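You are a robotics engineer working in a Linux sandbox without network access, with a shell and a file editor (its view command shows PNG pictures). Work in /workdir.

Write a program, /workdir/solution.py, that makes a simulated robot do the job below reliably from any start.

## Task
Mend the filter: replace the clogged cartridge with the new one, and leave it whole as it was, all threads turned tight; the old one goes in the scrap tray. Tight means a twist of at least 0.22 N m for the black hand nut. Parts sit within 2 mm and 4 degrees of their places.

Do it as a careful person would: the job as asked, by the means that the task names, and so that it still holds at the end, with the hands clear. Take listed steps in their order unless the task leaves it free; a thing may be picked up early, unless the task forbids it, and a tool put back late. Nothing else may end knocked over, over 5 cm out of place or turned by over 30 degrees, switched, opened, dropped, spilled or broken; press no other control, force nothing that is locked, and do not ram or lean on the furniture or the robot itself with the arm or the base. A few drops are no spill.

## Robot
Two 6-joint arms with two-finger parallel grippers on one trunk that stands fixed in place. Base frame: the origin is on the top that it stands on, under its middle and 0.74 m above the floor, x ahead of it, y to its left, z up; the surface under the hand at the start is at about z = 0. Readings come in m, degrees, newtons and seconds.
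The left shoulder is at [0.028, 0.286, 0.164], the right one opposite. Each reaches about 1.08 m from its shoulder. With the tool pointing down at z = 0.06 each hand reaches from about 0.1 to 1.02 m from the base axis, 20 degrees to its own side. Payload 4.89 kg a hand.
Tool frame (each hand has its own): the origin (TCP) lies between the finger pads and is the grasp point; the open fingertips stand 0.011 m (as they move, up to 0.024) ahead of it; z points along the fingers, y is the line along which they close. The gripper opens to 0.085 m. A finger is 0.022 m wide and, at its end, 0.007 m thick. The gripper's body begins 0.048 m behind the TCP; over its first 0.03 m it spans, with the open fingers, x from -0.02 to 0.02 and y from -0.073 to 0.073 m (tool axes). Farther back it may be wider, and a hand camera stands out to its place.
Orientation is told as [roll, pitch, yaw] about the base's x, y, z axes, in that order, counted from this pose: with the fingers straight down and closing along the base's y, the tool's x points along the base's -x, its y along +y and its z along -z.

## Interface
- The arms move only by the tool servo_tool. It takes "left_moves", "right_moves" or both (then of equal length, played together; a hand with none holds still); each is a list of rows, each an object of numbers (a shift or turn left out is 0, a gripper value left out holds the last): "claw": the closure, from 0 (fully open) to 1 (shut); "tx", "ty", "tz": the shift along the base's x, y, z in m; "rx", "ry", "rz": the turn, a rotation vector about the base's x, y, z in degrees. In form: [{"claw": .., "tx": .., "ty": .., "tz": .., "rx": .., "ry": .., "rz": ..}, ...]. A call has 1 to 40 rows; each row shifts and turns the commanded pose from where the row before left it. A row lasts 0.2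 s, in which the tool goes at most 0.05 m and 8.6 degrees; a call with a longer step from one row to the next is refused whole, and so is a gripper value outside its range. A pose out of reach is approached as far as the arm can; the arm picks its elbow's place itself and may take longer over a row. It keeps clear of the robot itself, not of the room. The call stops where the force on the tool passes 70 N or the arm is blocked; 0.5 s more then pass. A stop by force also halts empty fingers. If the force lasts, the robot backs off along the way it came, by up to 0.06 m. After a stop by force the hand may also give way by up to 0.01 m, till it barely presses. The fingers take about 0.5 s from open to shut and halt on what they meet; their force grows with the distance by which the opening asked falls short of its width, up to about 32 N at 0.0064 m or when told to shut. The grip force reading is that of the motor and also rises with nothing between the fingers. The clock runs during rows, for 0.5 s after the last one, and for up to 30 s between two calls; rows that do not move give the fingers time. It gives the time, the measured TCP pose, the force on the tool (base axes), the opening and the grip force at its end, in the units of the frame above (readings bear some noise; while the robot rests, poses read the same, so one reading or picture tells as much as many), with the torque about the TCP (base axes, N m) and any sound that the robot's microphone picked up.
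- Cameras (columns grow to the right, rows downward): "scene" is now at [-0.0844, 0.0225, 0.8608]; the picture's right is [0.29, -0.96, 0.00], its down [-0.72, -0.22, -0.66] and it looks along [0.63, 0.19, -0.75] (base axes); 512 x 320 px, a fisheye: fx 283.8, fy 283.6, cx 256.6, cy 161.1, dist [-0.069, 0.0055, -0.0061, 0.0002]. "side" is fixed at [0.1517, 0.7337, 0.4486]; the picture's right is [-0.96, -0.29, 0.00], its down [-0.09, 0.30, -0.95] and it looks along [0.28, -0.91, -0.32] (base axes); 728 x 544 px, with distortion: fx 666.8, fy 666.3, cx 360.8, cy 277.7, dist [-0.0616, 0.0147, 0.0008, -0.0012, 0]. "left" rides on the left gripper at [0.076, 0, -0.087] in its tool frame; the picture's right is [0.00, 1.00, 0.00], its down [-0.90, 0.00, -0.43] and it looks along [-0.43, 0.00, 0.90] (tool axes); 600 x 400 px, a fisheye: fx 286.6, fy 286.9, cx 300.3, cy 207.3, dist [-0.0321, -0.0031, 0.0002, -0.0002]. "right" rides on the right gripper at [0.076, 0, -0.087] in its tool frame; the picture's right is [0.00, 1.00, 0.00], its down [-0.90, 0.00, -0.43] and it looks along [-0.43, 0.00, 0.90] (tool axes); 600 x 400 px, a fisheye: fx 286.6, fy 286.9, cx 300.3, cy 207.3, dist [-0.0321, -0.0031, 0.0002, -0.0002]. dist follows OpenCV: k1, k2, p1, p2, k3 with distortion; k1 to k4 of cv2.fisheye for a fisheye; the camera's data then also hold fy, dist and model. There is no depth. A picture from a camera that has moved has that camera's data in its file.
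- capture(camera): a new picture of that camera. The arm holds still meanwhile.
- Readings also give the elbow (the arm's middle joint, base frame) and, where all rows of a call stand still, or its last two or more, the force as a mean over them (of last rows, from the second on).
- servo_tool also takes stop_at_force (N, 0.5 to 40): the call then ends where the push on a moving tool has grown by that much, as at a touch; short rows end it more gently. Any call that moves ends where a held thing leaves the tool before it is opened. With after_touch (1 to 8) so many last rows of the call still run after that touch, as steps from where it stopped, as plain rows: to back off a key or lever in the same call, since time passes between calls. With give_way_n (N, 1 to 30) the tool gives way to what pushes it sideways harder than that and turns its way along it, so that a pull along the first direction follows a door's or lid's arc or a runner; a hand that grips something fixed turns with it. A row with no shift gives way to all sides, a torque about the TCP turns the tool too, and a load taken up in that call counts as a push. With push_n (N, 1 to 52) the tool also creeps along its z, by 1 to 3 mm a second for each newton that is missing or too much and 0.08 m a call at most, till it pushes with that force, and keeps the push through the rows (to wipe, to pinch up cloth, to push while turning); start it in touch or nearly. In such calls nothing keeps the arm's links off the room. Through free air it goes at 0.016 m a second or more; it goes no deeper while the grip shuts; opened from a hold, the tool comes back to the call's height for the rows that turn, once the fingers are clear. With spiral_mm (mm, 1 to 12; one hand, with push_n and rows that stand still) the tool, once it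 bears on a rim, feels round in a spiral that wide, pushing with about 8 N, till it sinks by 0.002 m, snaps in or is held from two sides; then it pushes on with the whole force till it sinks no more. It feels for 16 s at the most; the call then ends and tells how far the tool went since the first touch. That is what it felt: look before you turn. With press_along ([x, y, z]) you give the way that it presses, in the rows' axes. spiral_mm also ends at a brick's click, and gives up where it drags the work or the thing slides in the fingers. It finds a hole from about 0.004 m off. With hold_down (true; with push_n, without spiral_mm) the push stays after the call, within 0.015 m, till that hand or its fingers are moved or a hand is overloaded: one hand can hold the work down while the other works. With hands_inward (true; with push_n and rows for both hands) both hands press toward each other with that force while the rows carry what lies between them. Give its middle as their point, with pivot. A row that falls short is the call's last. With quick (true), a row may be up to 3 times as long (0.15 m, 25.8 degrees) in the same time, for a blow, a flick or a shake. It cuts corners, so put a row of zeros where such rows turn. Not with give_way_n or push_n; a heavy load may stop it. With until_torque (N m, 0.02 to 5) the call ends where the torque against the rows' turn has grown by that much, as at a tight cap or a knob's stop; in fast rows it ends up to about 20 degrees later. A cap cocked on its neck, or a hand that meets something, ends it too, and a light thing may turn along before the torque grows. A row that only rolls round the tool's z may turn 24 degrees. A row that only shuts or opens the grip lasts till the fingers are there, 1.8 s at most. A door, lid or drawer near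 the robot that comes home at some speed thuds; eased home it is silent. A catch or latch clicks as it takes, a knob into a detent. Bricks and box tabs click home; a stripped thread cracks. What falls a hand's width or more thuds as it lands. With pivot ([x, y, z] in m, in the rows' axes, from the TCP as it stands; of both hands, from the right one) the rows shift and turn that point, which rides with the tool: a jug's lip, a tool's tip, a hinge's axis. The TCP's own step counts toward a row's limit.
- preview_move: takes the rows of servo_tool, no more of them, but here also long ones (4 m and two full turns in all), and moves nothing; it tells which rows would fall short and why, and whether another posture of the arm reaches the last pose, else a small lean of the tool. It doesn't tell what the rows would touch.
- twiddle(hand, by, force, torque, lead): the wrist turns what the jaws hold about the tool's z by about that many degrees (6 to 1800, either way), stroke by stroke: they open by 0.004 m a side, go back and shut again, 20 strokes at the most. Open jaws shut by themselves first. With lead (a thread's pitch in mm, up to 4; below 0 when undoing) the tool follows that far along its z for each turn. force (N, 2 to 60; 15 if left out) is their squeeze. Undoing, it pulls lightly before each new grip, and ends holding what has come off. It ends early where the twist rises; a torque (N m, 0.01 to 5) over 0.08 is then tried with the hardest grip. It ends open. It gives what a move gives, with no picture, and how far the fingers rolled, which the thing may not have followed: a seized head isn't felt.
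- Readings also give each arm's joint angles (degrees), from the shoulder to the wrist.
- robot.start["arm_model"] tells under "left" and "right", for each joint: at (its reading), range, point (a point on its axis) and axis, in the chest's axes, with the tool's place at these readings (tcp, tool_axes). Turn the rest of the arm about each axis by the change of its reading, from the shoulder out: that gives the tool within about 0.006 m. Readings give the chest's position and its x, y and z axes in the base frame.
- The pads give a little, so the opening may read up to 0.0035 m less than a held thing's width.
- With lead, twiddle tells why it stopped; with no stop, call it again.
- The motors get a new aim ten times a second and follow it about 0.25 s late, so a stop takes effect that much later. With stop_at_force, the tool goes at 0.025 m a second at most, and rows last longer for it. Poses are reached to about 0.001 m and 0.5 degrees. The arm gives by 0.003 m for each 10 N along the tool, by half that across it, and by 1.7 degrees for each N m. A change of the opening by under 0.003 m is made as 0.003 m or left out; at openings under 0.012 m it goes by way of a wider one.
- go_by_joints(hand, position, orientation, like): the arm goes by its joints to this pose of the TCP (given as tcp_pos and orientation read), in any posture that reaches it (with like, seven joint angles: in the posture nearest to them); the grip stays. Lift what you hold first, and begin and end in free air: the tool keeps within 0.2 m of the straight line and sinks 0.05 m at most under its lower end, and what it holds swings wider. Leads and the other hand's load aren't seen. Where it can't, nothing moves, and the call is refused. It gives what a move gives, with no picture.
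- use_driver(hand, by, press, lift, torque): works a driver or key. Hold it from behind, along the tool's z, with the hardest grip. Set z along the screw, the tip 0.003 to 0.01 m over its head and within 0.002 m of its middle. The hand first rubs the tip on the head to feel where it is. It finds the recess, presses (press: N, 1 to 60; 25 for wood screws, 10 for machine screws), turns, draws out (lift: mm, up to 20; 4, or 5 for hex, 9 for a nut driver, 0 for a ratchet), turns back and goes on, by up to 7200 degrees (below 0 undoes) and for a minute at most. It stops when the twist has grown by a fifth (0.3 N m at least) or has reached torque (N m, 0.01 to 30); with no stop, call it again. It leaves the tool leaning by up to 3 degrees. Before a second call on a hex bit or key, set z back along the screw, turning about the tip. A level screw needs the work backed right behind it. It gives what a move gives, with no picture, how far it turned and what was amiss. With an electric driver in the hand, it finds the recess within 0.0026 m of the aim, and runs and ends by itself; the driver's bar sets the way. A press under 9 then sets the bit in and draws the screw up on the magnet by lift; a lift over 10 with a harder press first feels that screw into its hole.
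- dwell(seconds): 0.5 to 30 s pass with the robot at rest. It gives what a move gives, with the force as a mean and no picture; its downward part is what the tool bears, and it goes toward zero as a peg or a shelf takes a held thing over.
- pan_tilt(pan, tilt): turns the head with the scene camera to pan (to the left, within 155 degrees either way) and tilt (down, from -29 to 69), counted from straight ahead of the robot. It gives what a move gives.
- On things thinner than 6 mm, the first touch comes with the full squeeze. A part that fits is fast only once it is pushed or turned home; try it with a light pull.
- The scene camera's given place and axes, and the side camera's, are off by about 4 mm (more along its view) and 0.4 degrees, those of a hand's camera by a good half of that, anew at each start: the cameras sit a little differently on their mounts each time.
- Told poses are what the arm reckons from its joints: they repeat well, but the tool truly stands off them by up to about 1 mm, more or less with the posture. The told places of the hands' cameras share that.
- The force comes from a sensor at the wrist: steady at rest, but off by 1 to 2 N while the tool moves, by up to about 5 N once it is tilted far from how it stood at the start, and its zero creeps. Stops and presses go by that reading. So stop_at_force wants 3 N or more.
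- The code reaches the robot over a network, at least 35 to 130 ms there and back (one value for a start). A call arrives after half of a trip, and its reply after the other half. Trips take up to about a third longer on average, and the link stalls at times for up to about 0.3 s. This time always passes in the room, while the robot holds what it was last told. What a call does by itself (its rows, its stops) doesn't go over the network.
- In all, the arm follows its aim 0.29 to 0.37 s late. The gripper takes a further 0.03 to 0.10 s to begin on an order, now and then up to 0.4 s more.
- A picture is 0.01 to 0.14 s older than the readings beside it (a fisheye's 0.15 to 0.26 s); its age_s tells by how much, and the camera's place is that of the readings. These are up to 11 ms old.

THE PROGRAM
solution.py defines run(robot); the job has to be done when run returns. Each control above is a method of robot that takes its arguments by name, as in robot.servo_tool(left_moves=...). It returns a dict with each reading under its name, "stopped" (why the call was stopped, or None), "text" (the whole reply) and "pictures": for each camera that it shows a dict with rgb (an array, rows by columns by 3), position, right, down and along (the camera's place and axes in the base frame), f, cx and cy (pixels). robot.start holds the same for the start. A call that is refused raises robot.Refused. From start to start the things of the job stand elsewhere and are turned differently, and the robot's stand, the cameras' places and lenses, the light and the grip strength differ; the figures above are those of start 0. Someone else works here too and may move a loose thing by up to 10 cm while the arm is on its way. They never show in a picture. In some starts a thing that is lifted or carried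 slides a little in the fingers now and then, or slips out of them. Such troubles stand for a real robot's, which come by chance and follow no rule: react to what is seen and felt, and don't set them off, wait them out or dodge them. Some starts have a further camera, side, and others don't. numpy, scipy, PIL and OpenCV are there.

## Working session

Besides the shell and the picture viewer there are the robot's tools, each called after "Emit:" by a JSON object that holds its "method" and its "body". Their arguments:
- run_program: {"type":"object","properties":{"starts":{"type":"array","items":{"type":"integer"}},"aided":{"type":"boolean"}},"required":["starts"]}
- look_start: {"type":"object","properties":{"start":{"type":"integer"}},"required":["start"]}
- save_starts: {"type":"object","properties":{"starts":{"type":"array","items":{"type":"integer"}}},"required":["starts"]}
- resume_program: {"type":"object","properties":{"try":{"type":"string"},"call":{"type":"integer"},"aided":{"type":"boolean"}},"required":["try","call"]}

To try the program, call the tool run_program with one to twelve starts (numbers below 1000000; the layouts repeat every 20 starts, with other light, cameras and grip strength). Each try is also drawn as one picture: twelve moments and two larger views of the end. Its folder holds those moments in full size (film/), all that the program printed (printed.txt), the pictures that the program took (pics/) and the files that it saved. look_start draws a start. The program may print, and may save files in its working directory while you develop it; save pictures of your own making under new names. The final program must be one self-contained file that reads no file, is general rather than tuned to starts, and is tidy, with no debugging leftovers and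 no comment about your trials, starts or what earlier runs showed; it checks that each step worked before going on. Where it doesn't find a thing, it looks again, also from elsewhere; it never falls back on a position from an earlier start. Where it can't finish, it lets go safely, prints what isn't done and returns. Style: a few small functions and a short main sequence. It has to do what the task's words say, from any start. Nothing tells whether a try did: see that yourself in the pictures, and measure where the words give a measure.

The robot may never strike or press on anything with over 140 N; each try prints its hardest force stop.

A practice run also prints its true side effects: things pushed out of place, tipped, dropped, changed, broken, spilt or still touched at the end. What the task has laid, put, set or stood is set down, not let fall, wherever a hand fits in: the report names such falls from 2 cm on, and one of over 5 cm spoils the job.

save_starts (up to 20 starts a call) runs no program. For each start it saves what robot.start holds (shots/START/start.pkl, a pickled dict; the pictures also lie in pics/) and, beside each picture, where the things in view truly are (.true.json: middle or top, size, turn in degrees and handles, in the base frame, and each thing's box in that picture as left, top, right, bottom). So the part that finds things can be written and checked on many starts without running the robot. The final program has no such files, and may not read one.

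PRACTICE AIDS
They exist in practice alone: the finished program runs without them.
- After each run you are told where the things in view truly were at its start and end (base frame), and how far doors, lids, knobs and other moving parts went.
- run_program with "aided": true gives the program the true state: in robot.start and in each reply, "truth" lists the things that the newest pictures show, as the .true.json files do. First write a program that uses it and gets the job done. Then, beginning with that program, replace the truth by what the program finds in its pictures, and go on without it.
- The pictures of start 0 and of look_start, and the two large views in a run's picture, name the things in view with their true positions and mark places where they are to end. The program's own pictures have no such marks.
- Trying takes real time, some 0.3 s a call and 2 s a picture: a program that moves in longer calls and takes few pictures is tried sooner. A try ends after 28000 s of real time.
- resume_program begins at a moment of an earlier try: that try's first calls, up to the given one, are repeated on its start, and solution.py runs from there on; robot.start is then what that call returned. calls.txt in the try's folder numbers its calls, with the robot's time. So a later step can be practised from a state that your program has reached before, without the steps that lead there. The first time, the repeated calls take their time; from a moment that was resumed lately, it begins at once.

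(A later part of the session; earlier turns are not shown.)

```bash
cd /workdir && ls && cat mk.sh && wc -l dev/*.py && cat dev/vis.py
```

```text
dev
mk.sh
pics
runs
shots
solution.py
start0
tr.py
cd /workdir; cat dev/vis.py dev/ctl.py "$@" > solution.py; python3 -c "import solution"
    61 dev/base.py
   623 dev/ctl.py
   577 dev/ctl_010.py
    25 dev/drop.py
    21 dev/e1.py
    32 dev/e2.py
    96 dev/e3.py
   113 dev/e4.py
    17 dev/e5.py
    31 dev/e6.py
     9 dev/ed.py
    83 dev/hooks.py
    21 dev/m1.py
    22 dev/m2.py
    23 dev/m3.py
    34 dev/m4.py
    13 dev/m5.py
    12 dev/m6.py
    21 dev/m7.py
    15 dev/mont.py
    27 dev/off.py
     5 dev/t1.py
    14 dev/t2.py
   307 dev/vis.py
   287 dev/vis_010.py
    21 dev/x1.py
  2510 total
"""Mend the water filter: nut and bell off, clogged cartridge to the scrap tray, new one in, bell on, nut tight."""
from contextlib import suppress
from dataclasses import dataclass
from functools import cache

import cv2
import numpy as np
from scipy.ndimage import map_coordinates
from scipy.optimize import least_squares
from scipy.spatial.transform import Rotation

UP = np.array([0.0, 0.0, 1.0])
TABLE = ((0.02, -0.45), (0.62, 0.48))  # the corners of the work area, between the arms


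@dataclass(frozen=True)
class Part:
    """A round part. Its pose is a pair: its middle, and its axis (up when it is fitted)."""
    name: str
    height: float
    radius: float
    grip: float   # the TCP's place above the middle when the part is held from the top
    seat: float   # the middle's height on the filter
    edges: tuple  # (colour, shape, place along the axis, radius, end), see outline()
    sure: float = 0.5  # the share of its outline that has to show


CAPS = tuple(("blue", shape, end * z, r, end) for end in (1, -1)
             for shape, z, r in (("rim", 0.0468, 0.0208), ("seam", 0.041, 0.0206), ("bore", 0.047, 0.0075)))
NEW = Part("new cartridge", 0.094, 0.021, 0.043, 0.079, CAPS)
OLD = Part("clogged cartridge", 0.094, 0.021, 0.043, 0.079, CAPS)
BELL = Part("bell", 0.102, 0.029, 0.043, 0.083,
            (("stripe", "ring", -0.040, 0.0292, 1), ("faint", "rim", 0.046, 0.029, 1), ("faint", "side", -0.035, 0.029, 0.045)), 0.35)
NUT = Part("nut", 0.021, 0.019, 0.0155, 0.1445, (("dark", "rim", 0.010, 0.0188, 1), ("dark", "rim", -0.0025, 0.0188, -1),
                                                ("dark", "bore", -0.0105, 0.0095, -1)), 0.55)
# The head is told by its foot plate and label; its axis lies in the plate and points to the label.
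LABEL = Part("label", 0.110, 0.060, 0.0, 0.010, (("blue", "oblong", 0.0484, 0.035, 0.0047),))
HEAD = Part("filter head", 0.110, 0.060, 0.0, 0.010, LABEL.edges + (("faint", "oblong", 0, 0.060, 0.055),))
# The contrast of a clear edge: of something blue or dark, of a thin blue stripe, and of a faint edge either way round.
CLEAR_EDGE = {"blue": 0.12, "dark": 0.12, "stripe": 0.06, "faint": 0.06}


def unit(v):
    return v / (np.linalg.norm(v, axis=-1, keepdims=True) + 1e-12)


def grid(low, high, step):
    return np.mgrid[low[0]:high[0]:step, low[1]:high[1]:step].reshape(2, -1).T


def lifted(points, z):
    return np.c_[points[:, :2], np.full(len(points), z)]


class View:
    """A fisheye picture with its camera; mount corrects the camera's told place (m) and turn (rad)."""

    def __init__(self, picture, mount=np.zeros(6), rows=None):
        self.picture = picture
        self.remount(mount)
        rgb = cv2.GaussianBlur(picture["rgb"].astype(np.float32), (0, 0), 0.7) + 10
        grey = rgb[(rgb.max(axis=2) < 1.3 * rgb.min(axis=2)) & (rgb.min(axis=2) > 50)]
        rgb /= np.median(grey / grey.mean(axis=1, keepdims=True), axis=0) * np.percentile(rgb, 70)
        r, g, b = np.moveaxis(rgb[:rows], 2, 0)
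        self.tint = {"red": r / g * np.minimum(b / g, 1), "green": g / np.maximum(r, b), "blue": b / np.maximum(r, g),
                     "brown": r / g, "white": rgb.min(axis=2)}
        blue, dark = b - (r + g) / 2, -(r + g + b) / 3
        self.shade = {"blue": blue, "stripe": blue, "dark": dark, "faint": dark}
        self.edge_map = cache(self.edge_map)

    def remount(self, mount):
        axes = np.array([self.picture[k] for k in ("right", "down", "along")])
        self.eye = self.picture["position"] + mount[:3] @ axes
        self.axes = Rotation.from_rotvec(mount[3:]).as_matrix() @ axes

    def project(self, points):
        """The rows and columns at which the points show."""
        x, y, z = np.moveaxis((points - self.eye) @ self.axes.T, -1, 0)
        off = np.hypot(x, y) + 1e-9
        angle = np.arctan2(off, z)
        lens = self.picture
        scale = np.where(angle < 1.05, angle * np.polyval([*lens["dist"][::-1], 1], angle ** 2), 100) / off
        return np.array([lens["fy"] * scale * y + lens["cy"], lens["f"] * scale * x + lens["cx"]])

    def sample(self, image, points):
        return map_coordinates(image, self.project(points), order=1, cval=np.nan)

    def shows(self, points):
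        return np.isfinite(self.sample(self.shade["dark"], points))

    def contrast(self, colour, points, step):
        """How clearly an edge runs through the points, with its colour on the side of the step; 1 is clear."""
        def shade(steps):
            return self.sample(self.shade[colour], points + steps * step)
        change = shade(0) - np.maximum(shade(3), shade(-3)) if colour == "stripe" else shade(1) - shade(-1)
        return np.nan_to_num(np.abs(change) if colour == "faint" else change) / CLEAR_EDGE[colour]

    def edge_map(self, colour, slack):
        """For each of 16 directions, how clear an edge facing that way lies within slack pixels."""
        image, ways = self.shade[colour], np.arange(16) * np.pi / 8
        if colour == "stripe":
            shifts = np.round(3 * np.c_[np.sin(ways), np.cos(ways)]).astype(int)
            change = image - [np.maximum(np.roll(image, by, (0, 1)), np.roll(image, -by, (0, 1))) for by in shifts]
        else:
            down, right = (cv2.Sobel(image, cv2.CV_32F, *order, scale=0.25) for order in ((0, 1), (1, 0)))
            facing = np.cos(np.arctan2(down, right) - ways[:, None, None])
            change = np.hypot(down, right) * ((np.abs(facing) if colour == "faint" else facing) > 0.93)
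        if colour == "blue":
            change *= cv2.dilate(self.tint["blue"], np.ones((5, 5))) > 1.08
        disc = cv2.getStructuringElement(cv2.MORPH_ELLIPSE, (2 * slack + 1,) * 2)
        return np.array([cv2.blur(cv2.dilate(clear, disc), (3, 3)) for clear in np.clip(change / CLEAR_EDGE[colour], 0, 1)])


def outline(part, centre, axis, view, count):
    """Points on a part's edges, for one pose or many. Yields for each edge: its colour, the points,
    a step of one pixel across the edge into the colour, and which points are in sight.
    A rim bounds an end face, a bore pierces it, a seam is a cap's inner edge, a ring on clear plastic shows all round,
    and a side is the wall's silhouette from z to end."""
    centre, axis = centre[..., None, :], axis[..., None, :]
    height = np.sum((view.eye - centre) * axis, -1, keepdims=True)
    out = view.eye - centre - height * axis
    front, flank = unit(out), np.cross(axis, unit(out))
    turn = (np.arange(count)[:, None] + 0.5) * 2 * np.pi / count
    for colour, shape, z, r, end in part.edges:
        graze = np.minimum(r / np.linalg.norm(out, axis=-1, keepdims=True), 1)
        if shape == "side":
            radial = graze * front + np.sign(np.sin(turn)) * np.sqrt(1 - graze ** 2) * flank
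            z, along, inward, seen = z + (end - z) * np.abs(turn / np.pi - 1), axis, -radial, graze < 0.8
        elif shape == "oblong":
            cos, sin, beside = np.cos(turn), np.sin(turn), np.cross(UP, axis)
            size, long = np.maximum(np.abs(cos), np.abs(sin)), np.abs(cos) > np.abs(sin)
            z, radial = z + end * cos / size, beside * sin / size
            along, inward, seen = np.where(long, beside, axis), np.where(long, -cos * axis, -radial), True
        else:
            radial = np.cos(turn) * front + np.sin(turn) * flank
            along, wall, face = np.cross(axis, radial), np.cos(turn) > graze, end * (height - z) > 0
            inward, seen = {"rim": (-radial - end * axis, wall ^ face), "seam": (end * axis, wall),
                            "bore": (radial, end * (height - z) * graze > 0.4 * r)}.get(shape, (radial, True))
        points = centre + z * axis + r * radial
        ray = points - view.eye
        step = unit(np.cross(ray, along)) * np.linalg.norm(ray, axis=-1, keepdims=True) / view.picture["f"]
        step *= np.sign(np.sum(step * inward, -1, keepdims=True))
        yield colour, points, step, np.broadcast_to(seen, points.shape)[..., 0]


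def trace(view, part, centre, axis, span):
    """Find a part's edges up to span pixels from where its pose puts them. Gives a row for each point:
    its place along the axis, its offset from it, the plane through the eye that holds the edge, and its weight."""
    rows = []
    shifts = np.arange(-span, span + 0.01, 0.25)
    for colour, points, step, seen in outline(part, centre, axis, view, 48):
        points, step = points[seen], step[seen]
        clear = view.contrast(colour, points[:, None] + shifts[:, None] * step[:, None], step[:, None])
        best = np.argmax(clear * np.exp(-0.5 * (shifts / span) ** 2), axis=1)
        weight = np.clip(clear[np.arange(len(best)), best], 0, 1) * (np.abs(shifts[best]) < span)
        ray = points - view.eye
        plane = unit(np.cross(np.cross(step, ray), ray + shifts[best, None] * step))
        z = (points - centre) @ axis
        rows.append(np.c_[z, points - centre - np.outer(z, axis), plane @ view.axes.T, weight][view.shows(points)])
    return np.vstack(rows)


def misfit(view, traced, centre, axis):
    """By how many pixels a part in this pose misses the traced edges."""
    radial = traced[:, 1:4] - np.outer(traced[:, 1:4] @ axis, axis)
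    rays = unit((centre + np.outer(traced[:, 0], axis) + radial - view.eye) @ view.axes.T)
    return np.sum(rays * traced[:, 4:7], axis=1) * view.picture["f"]


def fit(views, part, pose_of, spread, spans):
    """Adjust the numbers that pose_of() turns into a pose, each within about its spread, till the part's
    edges match the views. Gives these numbers and the share of the outline that was found."""
    x = np.zeros(len(spread))
    for span in spans:
        pose = pose_of(x * spread)
        traces = [trace(view, part, *pose, span) for view in views]
        weights = np.vstack(traces)[:, 7]

        def misses(x):
            pose = pose_of(x * spread)
            return np.concatenate([misfit(view, traced, *pose) for view, traced in zip(views, traces)])

        def cost(x):
            miss = misses(x) * 4 / span
            return np.r_[weights * np.sign(miss) * np.sqrt(np.log1p(miss ** 2)), x]
        x = least_squares(cost, x, method="lm", ftol=1e-4).x
    return x * spread, np.sum(weights * (np.abs(misses(x)) < 1)) / max(len(weights), 40)


def refine(views, part, pose, shift, lean, frame=np.eye(3)):
    """The part's pose near the given one, and the share of its outline that was found.
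    It may shift and lean by about so much along the frame's axes."""
    def pose_of(x):
        return pose[0] + frame @ x[:3], unit(pose[1] + frame @ x[3:])
    x, share = fit(views, part, pose_of, np.r_[np.ones(3) * shift, np.ones(3) * lean], (6, 3, 2))
    return pose_of(x), share


def likeness(views, part, centres, axes, step):
    """For many poses about step apart, how much of the part's outline the views show."""
    score, total = 0, 0
    for view in views:
        slack = int(0.7 * step * view.picture["f"] / np.linalg.norm(centres - view.eye, axis=1).min() + 1)
        for colour, points, across, seen in outline(part, centres, axes, view, 16):
            at = view.project(points)
            way = np.round(np.arctan2(*(view.project(points + across) - at)) * 8 / np.pi) % 16
            clear = map_coordinates(view.edge_map(colour, slack), [way, *at], order=0, cval=0.4)
            weight = seen * (0.3 if colour == "faint" else 1)
            score, total = score + np.sum(clear * weight, axis=1), total + np.sum(weight, axis=1)
    return score / total


def candidates(views, part, centres, axes, step, count=4):
    """The likeliest few of all pairs of these middles and axes."""
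    centres = centres[np.any([view.shows(centres) for view in views], axis=0)]
    if part.edges[0][0] == "blue":
        for view in views:
            gap = cv2.distanceTransform(np.uint8(view.tint["blue"] < 1.12), cv2.DIST_L2, 3)
            reach = 0.6 * part.height * view.picture["f"] / np.linalg.norm(centres - view.eye, axis=1)
            centres = centres[~(view.sample(gap, centres) > reach)]
    if not len(centres):
        return
    scores = np.array([likeness(views, part, centres, axis, step) for axis in axes])
    for _ in range(count):
        a, c = np.unravel_index(np.argmax(scores), scores.shape)
        yield centres[c], axes[a]
        scores[np.ix_(axes @ axes[a] > 0.8, np.linalg.norm(centres - centres[c], axis=1) < 0.02)] = 0


def best_match(views, part, poses, **freedom):
    """Of these poses, refined, the one whose outline shows best, and that share."""
    return max((refine(views, part, pose, **freedom) for pose in poses), key=lambda match: match[1], default=(None, 0))


def resting_match(views, part, poses):
    """The best match among poses in which the part stands or lies, and the share of its outline that was found."""
    turn = 0.1 * is_lying(poses[0])
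    loose = part not in (HEAD, LABEL)
    pose, share = best_match(views, part, poses, shift=(0.01, 0.01, 0.002 * loose), lean=(turn, turn, 0.2 * turn * loose))
    return pose, share * colours_agree(views, part, pose)


def is_lying(pose):
    return abs(pose[1][2]) < 0.7


def is_upright(pose):
    return pose[1][2] > 0.7


def colours_agree(views, part, pose):
    """Check what the outline doesn't tell: only the clogged cartridge is brown, only an upturned nut shows its brass hub."""
    centre, axis = pose

    def mostly(colour, least, spots):
        tints = np.array([view.sample(view.tint[colour], points) for view, points in zip(views, spots)])
        return np.mean(tints > least) > np.mean(tints <= least)
    if part.edges is CAPS:
        core = centre + np.outer(np.linspace(-0.03, 0.03, 20), axis)
        pleats = [core + 0.02 * unit(np.cross(axis, np.cross(view.eye - centre, axis))) for view in views]
        return mostly("brown", 1.2, pleats) == (part is OLD)
    if part is NUT and not is_lying(pose):
        return mostly("blue", 0.75, [centre + 0.01 * UP + 0.007 * level_axes(360)] * len(views)) == is_upright(pose)
    return True


def sight(views, part, pose):
    """The pose of a resting part close to the given pose, or None where it isn't there."""
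    centres = pose[0] + lifted(grid((-0.012, -0.012), (0.013, 0.013), 0.003), 0)
    pose, share = resting_match(views, part, [pose, *candidates(views, part, centres, pose[1][None], 0.003, 2)])
    return pose if share > part.sure else None


def search(views, part, places):
    """Poses about these places in which the part seems to rest, the likeliest first."""
    standing, lying = part.height / 2 + 0.004, part.radius + 0.003
    if part is HEAD:
        postures = [(part.seat, level_axes(360))]
    elif part.edges is CAPS:
        postures = [(standing, UP[None]), (lying, level_axes(180))]
    else:
        postures = [(standing, UP[None]), (standing, -UP[None]), (lying, level_axes(360))]
    matches = [resting_match(views, part, [pose]) for z, axes in postures
               for pose in candidates(views, part, lifted(places, z), axes, 0.006)]
    poses = []
    for pose, share in sorted(matches, key=lambda match: -match[1]):
        if share > 0.7 * part.sure and all(np.linalg.norm(pose[0] - other[0]) > 0.015 for other in poses):
            poses.append(pose)
    return poses


def level_axes(span, step=10):
    angles = np.radians(np.arange(0, span, step))
    return np.c_[np.cos(angles), np.sin(angles), 0 * angles]


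def patch(views, colour, least, z, area):
    """The points, at height z, of the coloured patch that all views agree on and that is nearest to this area."""
    points = lifted(grid(*TABLE, 0.004), z)
    tints = np.array([view.sample(view.tint[colour], points) for view in views])
    mask = np.any(tints > least, axis=0) & ~np.any(tints <= least, axis=0)
    mask = cv2.morphologyEx(np.uint8(mask).reshape(len(set(points[:, 0])), -1), cv2.MORPH_CLOSE, np.ones((3, 3)))
    hulls = [cv2.convexHull(c) for c in cv2.findContours(mask, cv2.RETR_EXTERNAL, cv2.CHAIN_APPROX_SIMPLE)[0]]
    errors = [abs(cv2.contourArea(hull) * 0.004 ** 2 / area - 1) for hull in hulls]
    if min(errors, default=1) > 0.9:
        return points[:0]
    return points[cv2.fillConvexPoly(0 * mask, hulls[np.argmin(errors)], 1).ravel() > 0]
```

```bash
cd /workdir && sed -n 1,420p dev/ctl.py
```

```text
PITCH = 0.00125   # the thread's advance in one turn
THREAD = 0.0075   # how far above its seat the nut comes free
CLEAR = 0.168     # what passes at this height clears the filter's rod
TWIST = 0.33      # the torque to tighten to, with a margin over the 0.22 N m asked
WRIST = 156       # how far the wrist rolls either way
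SLANTS = (55, 45)  # a part taken at such a pitch can be set down a quarter turn nearer to upright
FAR, NEAR = 0.14, 0.04  # how far short of a loose part the hand stops to look
ROW = ("tx", "ty", "tz", "rx", "ry", "rz")
# The open hand as balls (x, y, z, radius) about the TCP: fingers, knuckles, camera, body and wrist.
HAND = np.array([[0, 0.048, 0, 0.014], [0, -0.048, 0, 0.014], [0, 0.058, 0.045, 0.02], [0, -0.058, 0.045, 0.02],
                 [-0.08, 0, 0.105, 0.035], [0, 0, 0.1, 0.045], [0, 0, 0.17, 0.045], [0, 0, 0.26, 0.07]])
# Things to keep clear of are posts (x, y, top, radius); these are the footprints of the robot's mast and arms.
ROBOT = np.array([[0.03, 0, 0, 0.06], [0.06, 0.42, 0, 0.2], [0.06, -0.42, 0, 0.2]])
# The filter as posts (to the side of its rod, top, radius): plate, collar, ports and bell.
HEAD_POSTS = ((0, 0.012, 0.08), (0, 0.04, 0.04), (0.055, 0.035, 0.02), (-0.055, 0.035, 0.02), (0, 0.155, 0.03))
# Name, colour, least tint, height and area of the flat things.
SURROUNDINGS = (("tray", "red", 1.2, 0.025, 0.0215), ("board", "green", 1.12, 0.01, 0.029), ("leaflet", "white", 1.12, 0, 0.05))
LOOKOUTS = (((0.26, 0.14), (0.26, -0.14)), ((0.42, 0.1), (0.42, -0.1)),
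            ((0.34, 0.26), (0.3, 0.05)), ((0.34, -0.26), (0.3, -0.05)))


class Trouble(Exception):
    """A step did not work out."""


def wrap(angle):
    return (angle + 180) % 360 - 180


def bearing(direction):
    return np.degrees(np.arctan2(direction[1], direction[0]))


def attitude(stance):
    """The turn of a stance, which is a tool pose as x, y, z, roll, pitch and yaw."""
    return Rotation.from_euler("xyz", stance[..., 3:], degrees=True)


def raised(stance, by):
    return stance + [0, 0, by, 0, 0, 0]


def backed(stance, by):
    return stance + np.r_[attitude(stance).apply(by * UP), 0, 0, 0]


def hand_balls(stance):
    return np.c_[stance[:3] + attitude(stance).apply(HAND[:, :3]), HAND[:, 3]]


def rows_through(stances, step, turn):
    """Rows that lead from stance to stance, no longer than step and turn, with a halt at each corner."""
    rows = []
    for start, end in zip(stances, stances[1:]):
        shift, angles = np.split(end - start, 2)
        way = np.linspace(start, end, int(max(np.linalg.norm(shift) / step, np.abs(angles).sum() / turn)) + 2)
        turns = (attitude(way[1:]) * attitude(way[:-1]).inv()).as_rotvec(degrees=True)
        rows += [dict(zip(ROW, row)) for row in np.c_[np.diff(way[:, :3], axis=0), turns].tolist()] + [{}]
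    return rows[:-1]


class Bench:
    """What is known of the things on the table."""

    def __init__(self):
        self.mounted = {NUT, BELL, OLD}  # the parts that are on the rod
        self.poses = {}                  # where the head and the loose parts were last seen
        self.posts = {"robot": ROBOT}    # what else stands about

    def note_surroundings(self, views):
        for name, colour, least, z, area in SURROUNDINGS:
            points = patch(views, colour, least, z, area)[::5]
            if len(points) and name not in self.posts:
                if name == "leaflet":  # it leans back from its front edge
                    points[:, 2] = np.minimum(1.4 * (points[:, 0] - points[:, 0].min()), 0.27)
                self.posts[name] = np.c_[points, np.full(len(points), 0.005)]

    def room(self, balls, but=None):
        """How far each of these balls stays from everything on the table but one part."""
        posts = list(self.posts.values())
        for part, (centre, axis) in self.poses.items():
            if part is HEAD:
                posts += [[*(centre + out * np.cross(UP, axis))[:2], top, radius] for out, top, radius in HEAD_POSTS]
            elif part is not but:
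                posts += [[*(centre + end * part.height * axis)[:2], 2 * centre[2], part.radius] for end in (-0.4, 0, 0.4)]
        posts = np.vstack(posts)
        beside = np.linalg.norm(balls[:, None, :2] - posts[:, :2], axis=2) - posts[:, 3]
        return np.maximum(beside, balls[:, 2:3] - posts[:, 2]).min(axis=1) - balls[:, 3]

    def free_spots(self):
        """Bare places before the robot, the roomiest first."""
        spots = grid((0.12, -0.24), (0.41, 0.25), 0.02)
        merit = np.minimum(self.room(np.c_[spots, 0 * spots]), 0.08) - 0.03 * np.linalg.norm(spots - (0.3, 0), axis=1)
        return spots[np.argsort(-merit)[:12]]


class Arm:
    def __init__(self, robot, readings, bench, name, side):
        self.robot, self.readings, self.bench, self.name, self.side = robot, readings, bench, name, side
        self.mount = np.zeros(6)  # the correction of its camera
        self.bias = np.zeros(2)   # from where this camera puts the head by its label to the rod
        self.load = None          # the part in the fingers
        self.hold = None          # that part's pose relative to the tool

    def __getitem__(self, reading):
        return np.array(self.readings[f"{self.name}_{reading}"])

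    @property
    def stance(self):
        joints, (roll, pitch, yaw) = self["joint angles"], self["orientation"]
        wound = self.side * (joints[-1] - joints[0])
        return np.r_[self["tcp_pos"], roll, pitch, wound + wrap(yaw - wound)]

    def aim(self, place, yaw=None, pitch=0, roll=0):
        """The stance at this place, with the yaw counted the way the wrist gets there; by default it rolls to its middle."""
        out = np.array(place[:2]) - (0.06, 0.42 * self.side)
        middle = bearing(out) + self.side * np.degrees(np.arcsin(min(1, 0.134 / np.linalg.norm(out))))
        return np.r_[place, roll, pitch, middle + (0 if yaw is None else wrap(yaw - middle))]

    def holding(self, centre, yaw, tipped=0):
        """The stance that holds the load with its middle at this place, upright or tipped forward by so many degrees."""
        offset, (x, y, z) = self.hold
        roll, pitch = np.degrees(y * z), tipped - np.degrees(np.arctan2(x, z))
        return self.aim(centre - attitude(np.r_[centre, roll, pitch, yaw]).apply(offset), yaw, pitch, roll)

    def balls(self, stance):
        """The hand and its load as balls."""
        core = self.hold[0] + np.outer((-1, 0, 1), self.hold[1]) * max(self.load.height / 2 - self.load.radius, 0)
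        return np.r_[hand_balls(stance), np.c_[stance[:3] + attitude(stance).apply(core), [self.load.radius] * 3]]

    def holds(self, part):
        return abs(self["width"] - 2 * part.radius) < 0.003

    def send(self, rows, **options):
        """Play the rows, and tell whether something stopped them."""
        for first in range(0, len(rows), 40):
            self.readings.update(self.robot.servo_tool(**{f"{self.name}_moves": rows[first:first + 40]}, **options))
            if self.load and (not self.holds(self.load) or "left the tool" in str(self.readings["stopped"])):
                raise Trouble(f"the {self.load.name} slipped out of the fingers")
            if self.readings["stopped"]:
                return True
        return False

    def move(self, *stances, step=0.03, **options):
        self.send(rows_through([self.stance, *stances], step, 8), **options)
        miss = np.abs(self.stance - stances[-1])
        if miss[:3].max() > 0.003 or miss[3:].max() > 3:
            raise Trouble(f"the {self.name} hand fell short of its aim")

    def feel(self, stance):
        """Go gently toward the stance, as far as the first touch."""
        return self.send(rows_through([self.stance, stance], 0.0025, 8), stop_at_force=4)

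    def wiggle(self):
        """Rock the load on the rim that it bears on, round an ever wider cone, till it sinks in."""
        rim, lean = self.stance[2], 0.24 * np.sqrt(np.arange(101))
        for steps in np.diff(lean * np.exp(5j * np.pi * lean)).reshape(-1, 5).tolist():
            if self.stance[2] > rim - 0.002:
                self.send([{"rx": step.real, "ry": step.imag} for step in steps], push_n=2)

    def route(self, goal):
        """The two corners of a way to the goal: up, across and down. A load goes no higher than it has to."""
        start = self.stance
        *aside, back = attitude(start).inv().apply((goal - start)[:3])
        if np.hypot(*aside) < 0.015 and np.abs(goal - start)[3:].max() < 10:
            return backed(start, max(back, 0)), backed(goal, max(-back, 0))

        def corners(z):
            return raised(start, max(z - start[2], 0)), raised(goal, max(z - goal[2], 0))
        if not self.load:
            return corners(CLEAR + 0.03)
        hang = self.load.height / 2 + self.load.grip
        balls = np.vstack([self.balls(stance) for stance in np.linspace(*corners(hang + 0.04), 15)])
        return corners(hang + (0.04 if self.bench.room(balls).min() > 0.02 else CLEAR))

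    def travel(self, goal):
        """Go to the goal; down among the things on the table the hand stops at a touch."""
        up, over = self.route(goal)
        if goal[2] < min(CLEAR + 0.02, over[2] - 0.005):
            self.move(up, over, over + (goal - over) * max(over[2] - CLEAR - 0.03, 0) / (over[2] - goal[2]))
            self.move(goal, step=0.005, stop_at_force=6)
        else:
            self.move(up, over, goal)

    def reaches(self, *stances):
        """Whether the hand can get to these stances in turn, with some roll to spare at the last."""
        rolled = [stances[-1] + [0, 0, 0, 0, 0, spare] for spare in (8, -8)]
        rows = list(filter(None, rows_through([self.stance, *self.route(stances[0]), *stances, *rolled], 0.1, 20)))
        return "fall short" not in self.robot.preview_move(**{f"{self.name}_moves": rows[:40]})["text"]

    def park(self):
        self.travel(self.aim([0.55, 0.36 * self.side, 0.42]))

    def look(self, rows=None):
        self.send([{}])
        return View(self.robot.capture(camera=self.name)["pictures"][self.name], self.mount, rows)

    def grip(self, part):
        self.send([{"claw": 1}])
        if not self.holds(part):
            raise Trouble(f"the fingers missed the {part.name}")

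    def take(self, part, pose):
        """Grip the part in this pose; the fingers centre it between them."""
        inverse = attitude(self.stance).inv()
        self.hold = inverse.apply(pose[0] - self["tcp_pos"]) * [1, 0, 1], unit(inverse.apply(pose[1]) * [1, 0, 1])
        self.grip(part)
        self.load = part

    def check_hold(self):
        """See whether the load has slid or tilted in the fingers."""
        views, frame, tcp = [self.look()], attitude(self.stance).as_matrix(), self["tcp_pos"]
        pose = tcp + frame @ self.hold[0], frame @ self.hold[1]
        centres = pose[0] + grid((-0.018, -0.024), (0.019, 0.025), 0.003) @ frame.T[::2]
        axes = Rotation.from_rotvec(np.outer(range(-24, 25, 4), frame[:, 1]), degrees=True).apply(pose[1])
        seen, share = refine(views, self.load, pose, (0.003, 0.001, 0.003), 0.001, frame)
        slid, slid_share = best_match(views, self.load, [pose, *candidates(views, self.load, centres, axes, 0.003)],
                                      shift=(0.003, 0.001, 0.003), lean=(0.05, 0.01, 0.05), frame=frame)
        if slid_share > share + 0.07:
            seen, share = slid, slid_share
        if share > 0.7 * self.load.sure:
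            self.hold = (seen[0] - tcp) @ frame, seen[1] @ frame

    def land(self, centre, yaw, tipped):
        """Lower the load to this place till it touches, and tell whether it got there."""
        self.travel(raised(self.holding(centre, yaw, tipped), 0.03))
        self.check_hold()
        stance = self.holding(centre, yaw, tipped)
        self.move(raised(stance, 0.025), step=0.005)
        self.feel(raised(stance, -0.01))
        return self.stance[2] - stance[2] < 0.008

    def release(self):
        """Let go and draw back."""
        self.load = None
        self.send([{"claw": 0}])
        self.move(backed(self.stance, NEAR))


class Mender:
    def __init__(self, robot):
        readings, self.robot, self.bench = dict(robot.start), robot, Bench()
        self.arm, self.idle = (Arm(robot, readings, self.bench, *which) for which in (("left", 1), ("right", -1)))
        self.poses, self.mounted, self.rod = self.bench.poses, self.bench.mounted, None

    # Looking

    def survey(self, lookouts):
        views = []
        for place in sorted(lookouts, key=lambda place: np.linalg.norm(place - self.arm.stance[:2])):
            with suppress(Trouble):
                self.arm.travel(self.arm.aim([*place, 0.38], 0))
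            views.append(self.arm.look(rows=245))
        self.bench.note_surroundings(views)
        return views

    def guesses(self, part):
        """Where the part was last seen, then where it seems to be from one pair of lookouts after another."""
        if part in self.poses:
            yield self.poses[part]
            del self.poses[part]
        for lookouts in LOOKOUTS:
            views, places = self.survey(lookouts), grid(*TABLE, 0.006)
            vacant = self.bench.room(np.c_[lifted(places, 0.032), np.zeros(len(places))]) > 0
            yield from search(views, part, places[vacant])[:3]

    def home_in(self, part, approach):
        """Approach the part and look, till it shows where it was expected. Gives its pose."""
        for pose in self.guesses(part):
            for _ in range(4):
                seen = sight([self.arm.look()], LABEL if part is HEAD else part, pose) if approach(pose) else None
                if seen is None:
                    break
                if np.linalg.norm(seen[0] - pose[0]) < 0.002:
                    self.poses[part] = seen
                    self.mounted.discard(part)
                    return seen
                pose = seen
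        self.mounted.add(part)  # the one place left
        raise Trouble(f"the {part.name} is nowhere to be seen within reach")

    def over_filter(self, z):
        """Bring the tool over the rod, with its camera on the label's side."""
        def approach(pose):
            stance = self.arm.aim([*pose[0][:2], z], bearing(-pose[1]))
            self.arm.travel(stance)
            return True
        self.rod = self.home_in(HEAD, approach)[0][:2] + self.arm.bias

    def over_part(self, part):
        """Bring an open hand over a loose part, ready to take it. Gives the part's pose."""
        def approach(pose):
            stance = self.choose_grasp(part, pose)
            if stance is not None:
                arriving = np.linalg.norm((stance - self.arm.stance)[:3]) > FAR + 0.02
                self.arm.travel(backed(stance, FAR if arriving else NEAR))
            return stance is not None
        return self.home_in(part, approach)

    def calibrate(self):
        """Learn how the working arm's camera sits, by looking at the nut from three sides."""
        arm, views = self.arm, []
        self.over_filter(0.26)
        front, middle = arm.stance[5], arm.aim([*self.rod, 0])[5]
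        for yaw, z in ((front, 0.26), (middle + 120, 0.26), (middle + 120, 0.2), (middle - 120, 0.26),
                       (middle - 120, 0.2), (front, 0.2)):
            arm.move(arm.aim([*self.rod, z], yaw))
            views.append(arm.look())

        def pose_of(x):
            for view in views:
                view.remount(x[2:])
            return np.r_[self.rod + x[:2], NUT.seat], UP
        x, share = fit(views, NUT, pose_of, np.repeat([0.01, 0.002, 0.004], [2, 3, 3]), (12, 6, 3, 2, 2))
        rod, head = pose_of(x)[0][:2], sight(views[::5], LABEL, self.poses.pop(HEAD))
        if share < 0.6 or head is None or np.linalg.norm(rod - head[0][:2]) > 0.002:
            raise Trouble("the views of the nut do not agree")
        arm.mount, arm.bias, self.poses[HEAD] = x[2:], rod - head[0][:2], head

    def find_tray(self):
        """The outline of the scrap tray."""
        posts = self.bench.posts
        places = [posts["tray"][:, :2].mean(axis=0) + (0.04, 0)] if "tray" in posts else []
        for place in places + [place for pair in LOOKOUTS for place in pair]:
            stance = self.arm.aim([*place, 0.3], 0)
            if self.arm.reaches(stance):
                self.arm.travel(stance)
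                points = patch([self.arm.look()], *SURROUNDINGS[0][1:])
                if abs(len(points) * 0.004 ** 2 / 0.0215 - 1) < 0.25:
                    posts["tray"] = np.c_[points, np.zeros(len(points))][::5]
                    return cv2.convexHull(np.float32(points[:, :2]))
        raise Trouble("the scrap tray is nowhere to be seen")

    # Choosing

    def feasible(self, part, stances):
        """Of these stances, those in reach that leave the hand room; first the roomiest that take little turning."""
        def room(stance):
            balls = np.vstack([hand_balls(backed(stance, by)) for by in (0, NEAR, FAR)])
            return np.minimum(self.bench.room(balls, part), 0.025)

        def merit(stance):
            strain = abs(stance[5] - self.arm.aim(stance[:3])[5]) + 2 * abs(stance[5] - self.arm.stance[5])
            return room(stance).sum() - 1e-5 * strain
        for stance in sorted(stances, key=merit, reverse=True):
            if room(stance).min() > 0 and self.arm.reaches(backed(stance, FAR), stance):
                yield stance

    def best_grasp(self, part, pose, pitches):
        return next((stance for pitch in pitches for stance in self.feasible(part, grasps(self.arm, part, pose, pitch))), None)

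    def choose_grasp(self, part, pose):
        """A stance for taking the loose part, with the other arm if need be; else None."""
        for _ in range(2):
            stance = self.best_grasp(part, pose, (0, 35) if is_upright(pose) else (*SLANTS, 0))
            if stance is not None:
                return stance
            self.change_arms()

    def change_arms(self):
        self.arm.park()
        self.arm, self.idle = self.idle, self.arm

    # Handling

    def take_up(self, part, pose):
        """Take the loose part that was just seen in this pose."""
        stance, seen = self.choose_grasp(part, pose), None
        arm = self.arm
        if stance is not None:
            arm.travel(backed(stance, NEAR))
            arm.travel(stance)
            seen = sight([arm.look()], part, pose)
        if seen is None or np.linalg.norm(seen[0] - pose[0]) > 0.005:
            raise Trouble(f"the {part.name} is not between the fingers")
        reverse = part.edges is CAPS and seen[1] @ attitude(stance).apply([1, 0, 1]) < 0
        arm.take(part, (seen[0], -seen[1] if reverse else seen[1]))
        del self.poses[part]

    def stand_up(self, part):
        """See to it that the loose part stands upright where it can be taken from the top. Gives its pose."""
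        for _ in range(6):
            pose = self.over_part(part)
            if is_upright(pose) and abs(self.arm.stance[4]) < 5:
                return pose
            self.take_up(part, pose)
            self.set_down(part, self.bench.free_spots())
        raise Trouble(f"the {part.name} does not stand")

    def pick(self, part):
        if part in self.mounted:
            self.take_off(part)
        else:
            self.take_up(part, self.stand_up(part))

    def probe(self, part):
        """Feel with the fingertips, either side of the rod, how far above its seat the part is."""
        arm = self.arm
        home = arm.aim([*self.rod, part.seat + part.height / 2 + 0.0235], arm.stance[5])
        arm.travel(raised(home, 0.025))
        arm.send([{"claw": 0.7}])
        arm.feel(raised(home, -0.005))
        gap = arm.stance[2] - home[2]
        arm.move(raised(home, 0.025))
        arm.send([{"claw": 0}])
        return gap

    def take_off(self, part):
        arm = self.arm
        self.over_filter(0.2)
        z = part.seat + self.probe(part)
        if z < part.seat - 0.003:
            self.mounted.remove(part)
            raise Trouble(f"the {part.name} is not on the filter")
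        if part is NUT:
            z = self.unscrew(z)
        else:
            arm.travel(arm.aim([*self.rod, z + part.grip], arm.stance[5]))
```

```bash
cd /workdir && sed -n '421,$p' dev/ctl.py
```

```text
        self.mounted.remove(part)
        arm.take(part, (np.r_[self.rod, z], UP))
        arm.move(raised(arm.stance, 0.025), step=0.005)

    def set_down(self, part, places, floor=0):
        """Set the held part down, as nearly upright as the grip allows, at the first of these places that will do."""
        arm = self.arm
        tipped = 90 * round((np.degrees(np.arctan2(*arm.hold[1][::2])) - 5) / 90)
        for place in places:
            centre = np.r_[place, floor + (part.radius if tipped % 180 else part.height / 2)]
            for stance in self.feasible(part, [arm.holding(centre, yaw, tipped) for yaw in range(0, 360, 30)]):
                pose = centre, attitude(np.r_[centre, 0, tipped, stance[5]]).apply(UP)
                if not tipped or self.best_grasp(part, pose, SLANTS) is not None:
                    if arm.land(centre, stance[5], tipped):
                        self.poses[part] = pose
                        return arm.release()
                    break
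        raise Trouble(f"there is no place for the {part.name}")

    def put_on(self, part):
        """Thread the held part onto the rod, down to where it rests, and let go."""
        arm, rest = self.arm, part.seat + (THREAD if part is NUT else 0)
        self.over_filter(CLEAR + part.height / 2 + part.grip + 0.005)
        arm.check_hold()
        home = arm.holding(np.r_[self.rod, rest], arm.stance[5])
        for _ in range(2):
            arm.move(raised(home, CLEAR - rest + part.height / 2))
        for tries_left in (3, 2, 1, 0):
            arm.feel(raised(arm.stance, home[2] - arm.stance[2] - 0.006))
            gap = arm.stance[2] - home[2]
            on_rod_end = gap > min(0.014, part.height / 4)
            if gap < 0.003 or not tries_left:
                break
            if on_rod_end:
                arm.send([{}] * 3, push_n=8, spiral_mm=4)
            else:
                arm.wiggle()
        if on_rod_end:
            raise Trouble(f"the {part.name} does not go onto the rod")
        self.mounted.add(part)
        arm.release()

    def check_seated(self, part):
        if abs(self.probe(part)) > 0.002:
            raise Trouble(f"the {part.name} is not on its seat")

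    # The nut

    def stroke(self, z, way, press, pace, **options):
        """Take the nut, its middle at z, with the wrist wound back, and turn it through the wrist's range: way 1 undoes.
        Pressing down keeps the filter from turning along. Tells whether the turn was stopped."""
        arm = self.arm
        start = arm.aim([*self.rod, z + NUT.grip]) - [0, 0, 0, 0, 0, way * WRIST]
        arm.send([{"claw": 0.3}] + [{"rz": (start[5] - arm.stance[5]) / 14}] * 14)
        arm.move(start, step=0.005, stop_at_force=6)
        arm.grip(NUT)
        arm.send([{"tz": -press}])
        return arm.send([{"rz": way * pace, "tz": way * pace * PITCH / 360}] * (2 * WRIST // pace), **options)

    def unscrew(self, z):
        """Undo the nut, its middle at z, till a light pull lifts it. Gives the height at which it is held then."""
        arm = self.arm
        for count in range(12):
            self.stroke(min(z, NUT.seat + THREAD), 1, *((0, 24) if count else (0.004, 12)))
            z += PITCH * WRIST / 180
            if not count:
                arm.send([{"tz": 0.004}])
            if z > NUT.seat + THREAD + 0.0005:
                arm.send([{"tz": 0.003}, {}, {}])
                if arm["contact_force"][2] > -2.5:
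                    return arm.stance[2] - NUT.grip
                arm.send([{"tz": -0.003}])
        raise Trouble("the nut does not come off")

    def screw_on(self):
        self.over_filter(0.2)
        for count in range(12):
            z = NUT.seat + max(THREAD - count * PITCH * WRIST / 180, 0)
            if self.stroke(z, -1, 0.0015, 8, until_torque=0.12) and self.tighten():
                return
        raise Trouble("the nut does not draw tight")

    def tighten(self):
        """With a fresh grip, turn the nut in small steps till the twist is reached."""
        arm = self.arm
        arm.send([{"tz": 0.0015}, {"claw": 0.3}])
        arm.move(arm.aim([*self.rod, arm.stance[2]]))
        slack, twist = arm["ft_torque"][2], 0
        arm.grip(NUT)
        arm.send([{"tz": -0.004}])
        for _ in range(25):
            arm.send([{"rz": -2}, {}, {}])
            twist = arm["ft_torque"][2] - slack
            if twist >= TWIST:
                break
        arm.send([{"tz": 0.004}])
        print(f"The nut took a twist of {twist:.2f} N m.")
        return twist > 0.85 * TWIST

    # The steps

    def prepare(self):
        for arm in sorted((self.arm, self.idle), key=lambda arm: -arm.side * arm.stance[1]):
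            arm.park()
        for _ in range(2):
            self.change_arms()
            if not self.arm.mount.any():
                self.calibrate()
        self.over_part(NEW)

    def remove(self, part):
        if part in self.mounted:
            self.take_off(part)
            self.set_down(part, self.bench.free_spots())
        self.stand_up(part)

    def scrap(self, part):
        if "tray" in self.bench.posts and self.bench.posts["tray"][:, 1].mean() * self.arm.side < -0.1:
            self.change_arms()
        if not self.is_scrapped(part):
            self.pick(part)
            middle = cv2.minAreaRect(self.find_tray() * 1000)[0]
            self.set_down(part, [np.array(middle) / 1000], 0.003)
            if not self.is_scrapped(part):
                raise Trouble(f"the {part.name} is not in the tray")

    def is_scrapped(self, part):
        if part in self.mounted:
            return False
        centre = self.over_part(part)[0]
        return cv2.pointPolygonTest(self.find_tray(), centre[:2].tolist(), True) > 0.02

    def refit(self, part):
        self.pick(part)
        self.put_on(part)
        self.check_seated(part)

    def fasten(self, part):
        self.pick(part)
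        self.put_on(part)
        self.screw_on()
        self.arm.release()
        self.check_seated(part)

    def recover(self):
        """After a mishap, free the hand and note where its load is likely to be."""
        arm, part = self.arm, self.arm.load
        if part:
            arm.load = None
            arm.send([{}] * 5)
            if arm.holds(part):
                arm.load = part
                return self.set_down(part, self.bench.free_spots())
            if np.linalg.norm(arm.stance[:2] - self.rod) < 0.02:
                self.mounted.add(part)
        arm.release()

    def persist(self, step, *part):
        """Try a step till it has worked, and tell whether it did."""
        for attempt in range(8):
            try:
                if attempt:
                    self.recover()
                step(*part)
                return True
            except (Trouble, self.robot.Refused) as trouble:
                print(f"Setback: {trouble}.")
        return False

    def withdraw(self):
        """Lower what is still held till it rests, let go and get clear."""
        arm = self.arm
        with suppress(Trouble, self.robot.Refused):
            if arm.load:
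                arm.feel(raised(arm.stance, -arm.stance[2]))
        with suppress(Trouble, self.robot.Refused):
            arm.release()
            arm.park()


def grasps(arm, part, pose, pitch):
    """The stances in which a hand that leans by this pitch can take a loose part."""
    centre, axis = pose
    if not is_lying(pose):
        return [arm.aim(centre + part.grip * UP + 0.0002 * pitch * back, bearing(back), pitch) for back in level_axes(360, 30)]
    tops = (axis,) if pitch and part.edges is not CAPS else (axis, -axis)
    return [arm.aim(centre + (0.018 if pitch else 0) * top + (0.029 - part.radius) * UP, bearing(top), pitch) for top in tops]


def run(robot):
    mender = Mender(robot)
    steps = [("find the filter", mender.prepare),
             ("take the nut off", mender.remove, NUT),
             ("take the bell off", mender.remove, BELL),
             ("put the clogged cartridge in the scrap tray", mender.scrap, OLD),
             ("fit the new cartridge", mender.refit, NEW),
             ("put the bell back", mender.refit, BELL),
             ("screw the nut tight", mender.fasten, NUT),
             ("make sure that the clogged cartridge is still in the tray", mender.scrap, OLD)]
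    while steps and mender.persist(*steps[0][1:]):
        steps.pop(0)
    mender.withdraw()
    print(f"Not done: {'; '.join(step[0] for step in steps)}." if steps else "The filter is mended.")
```

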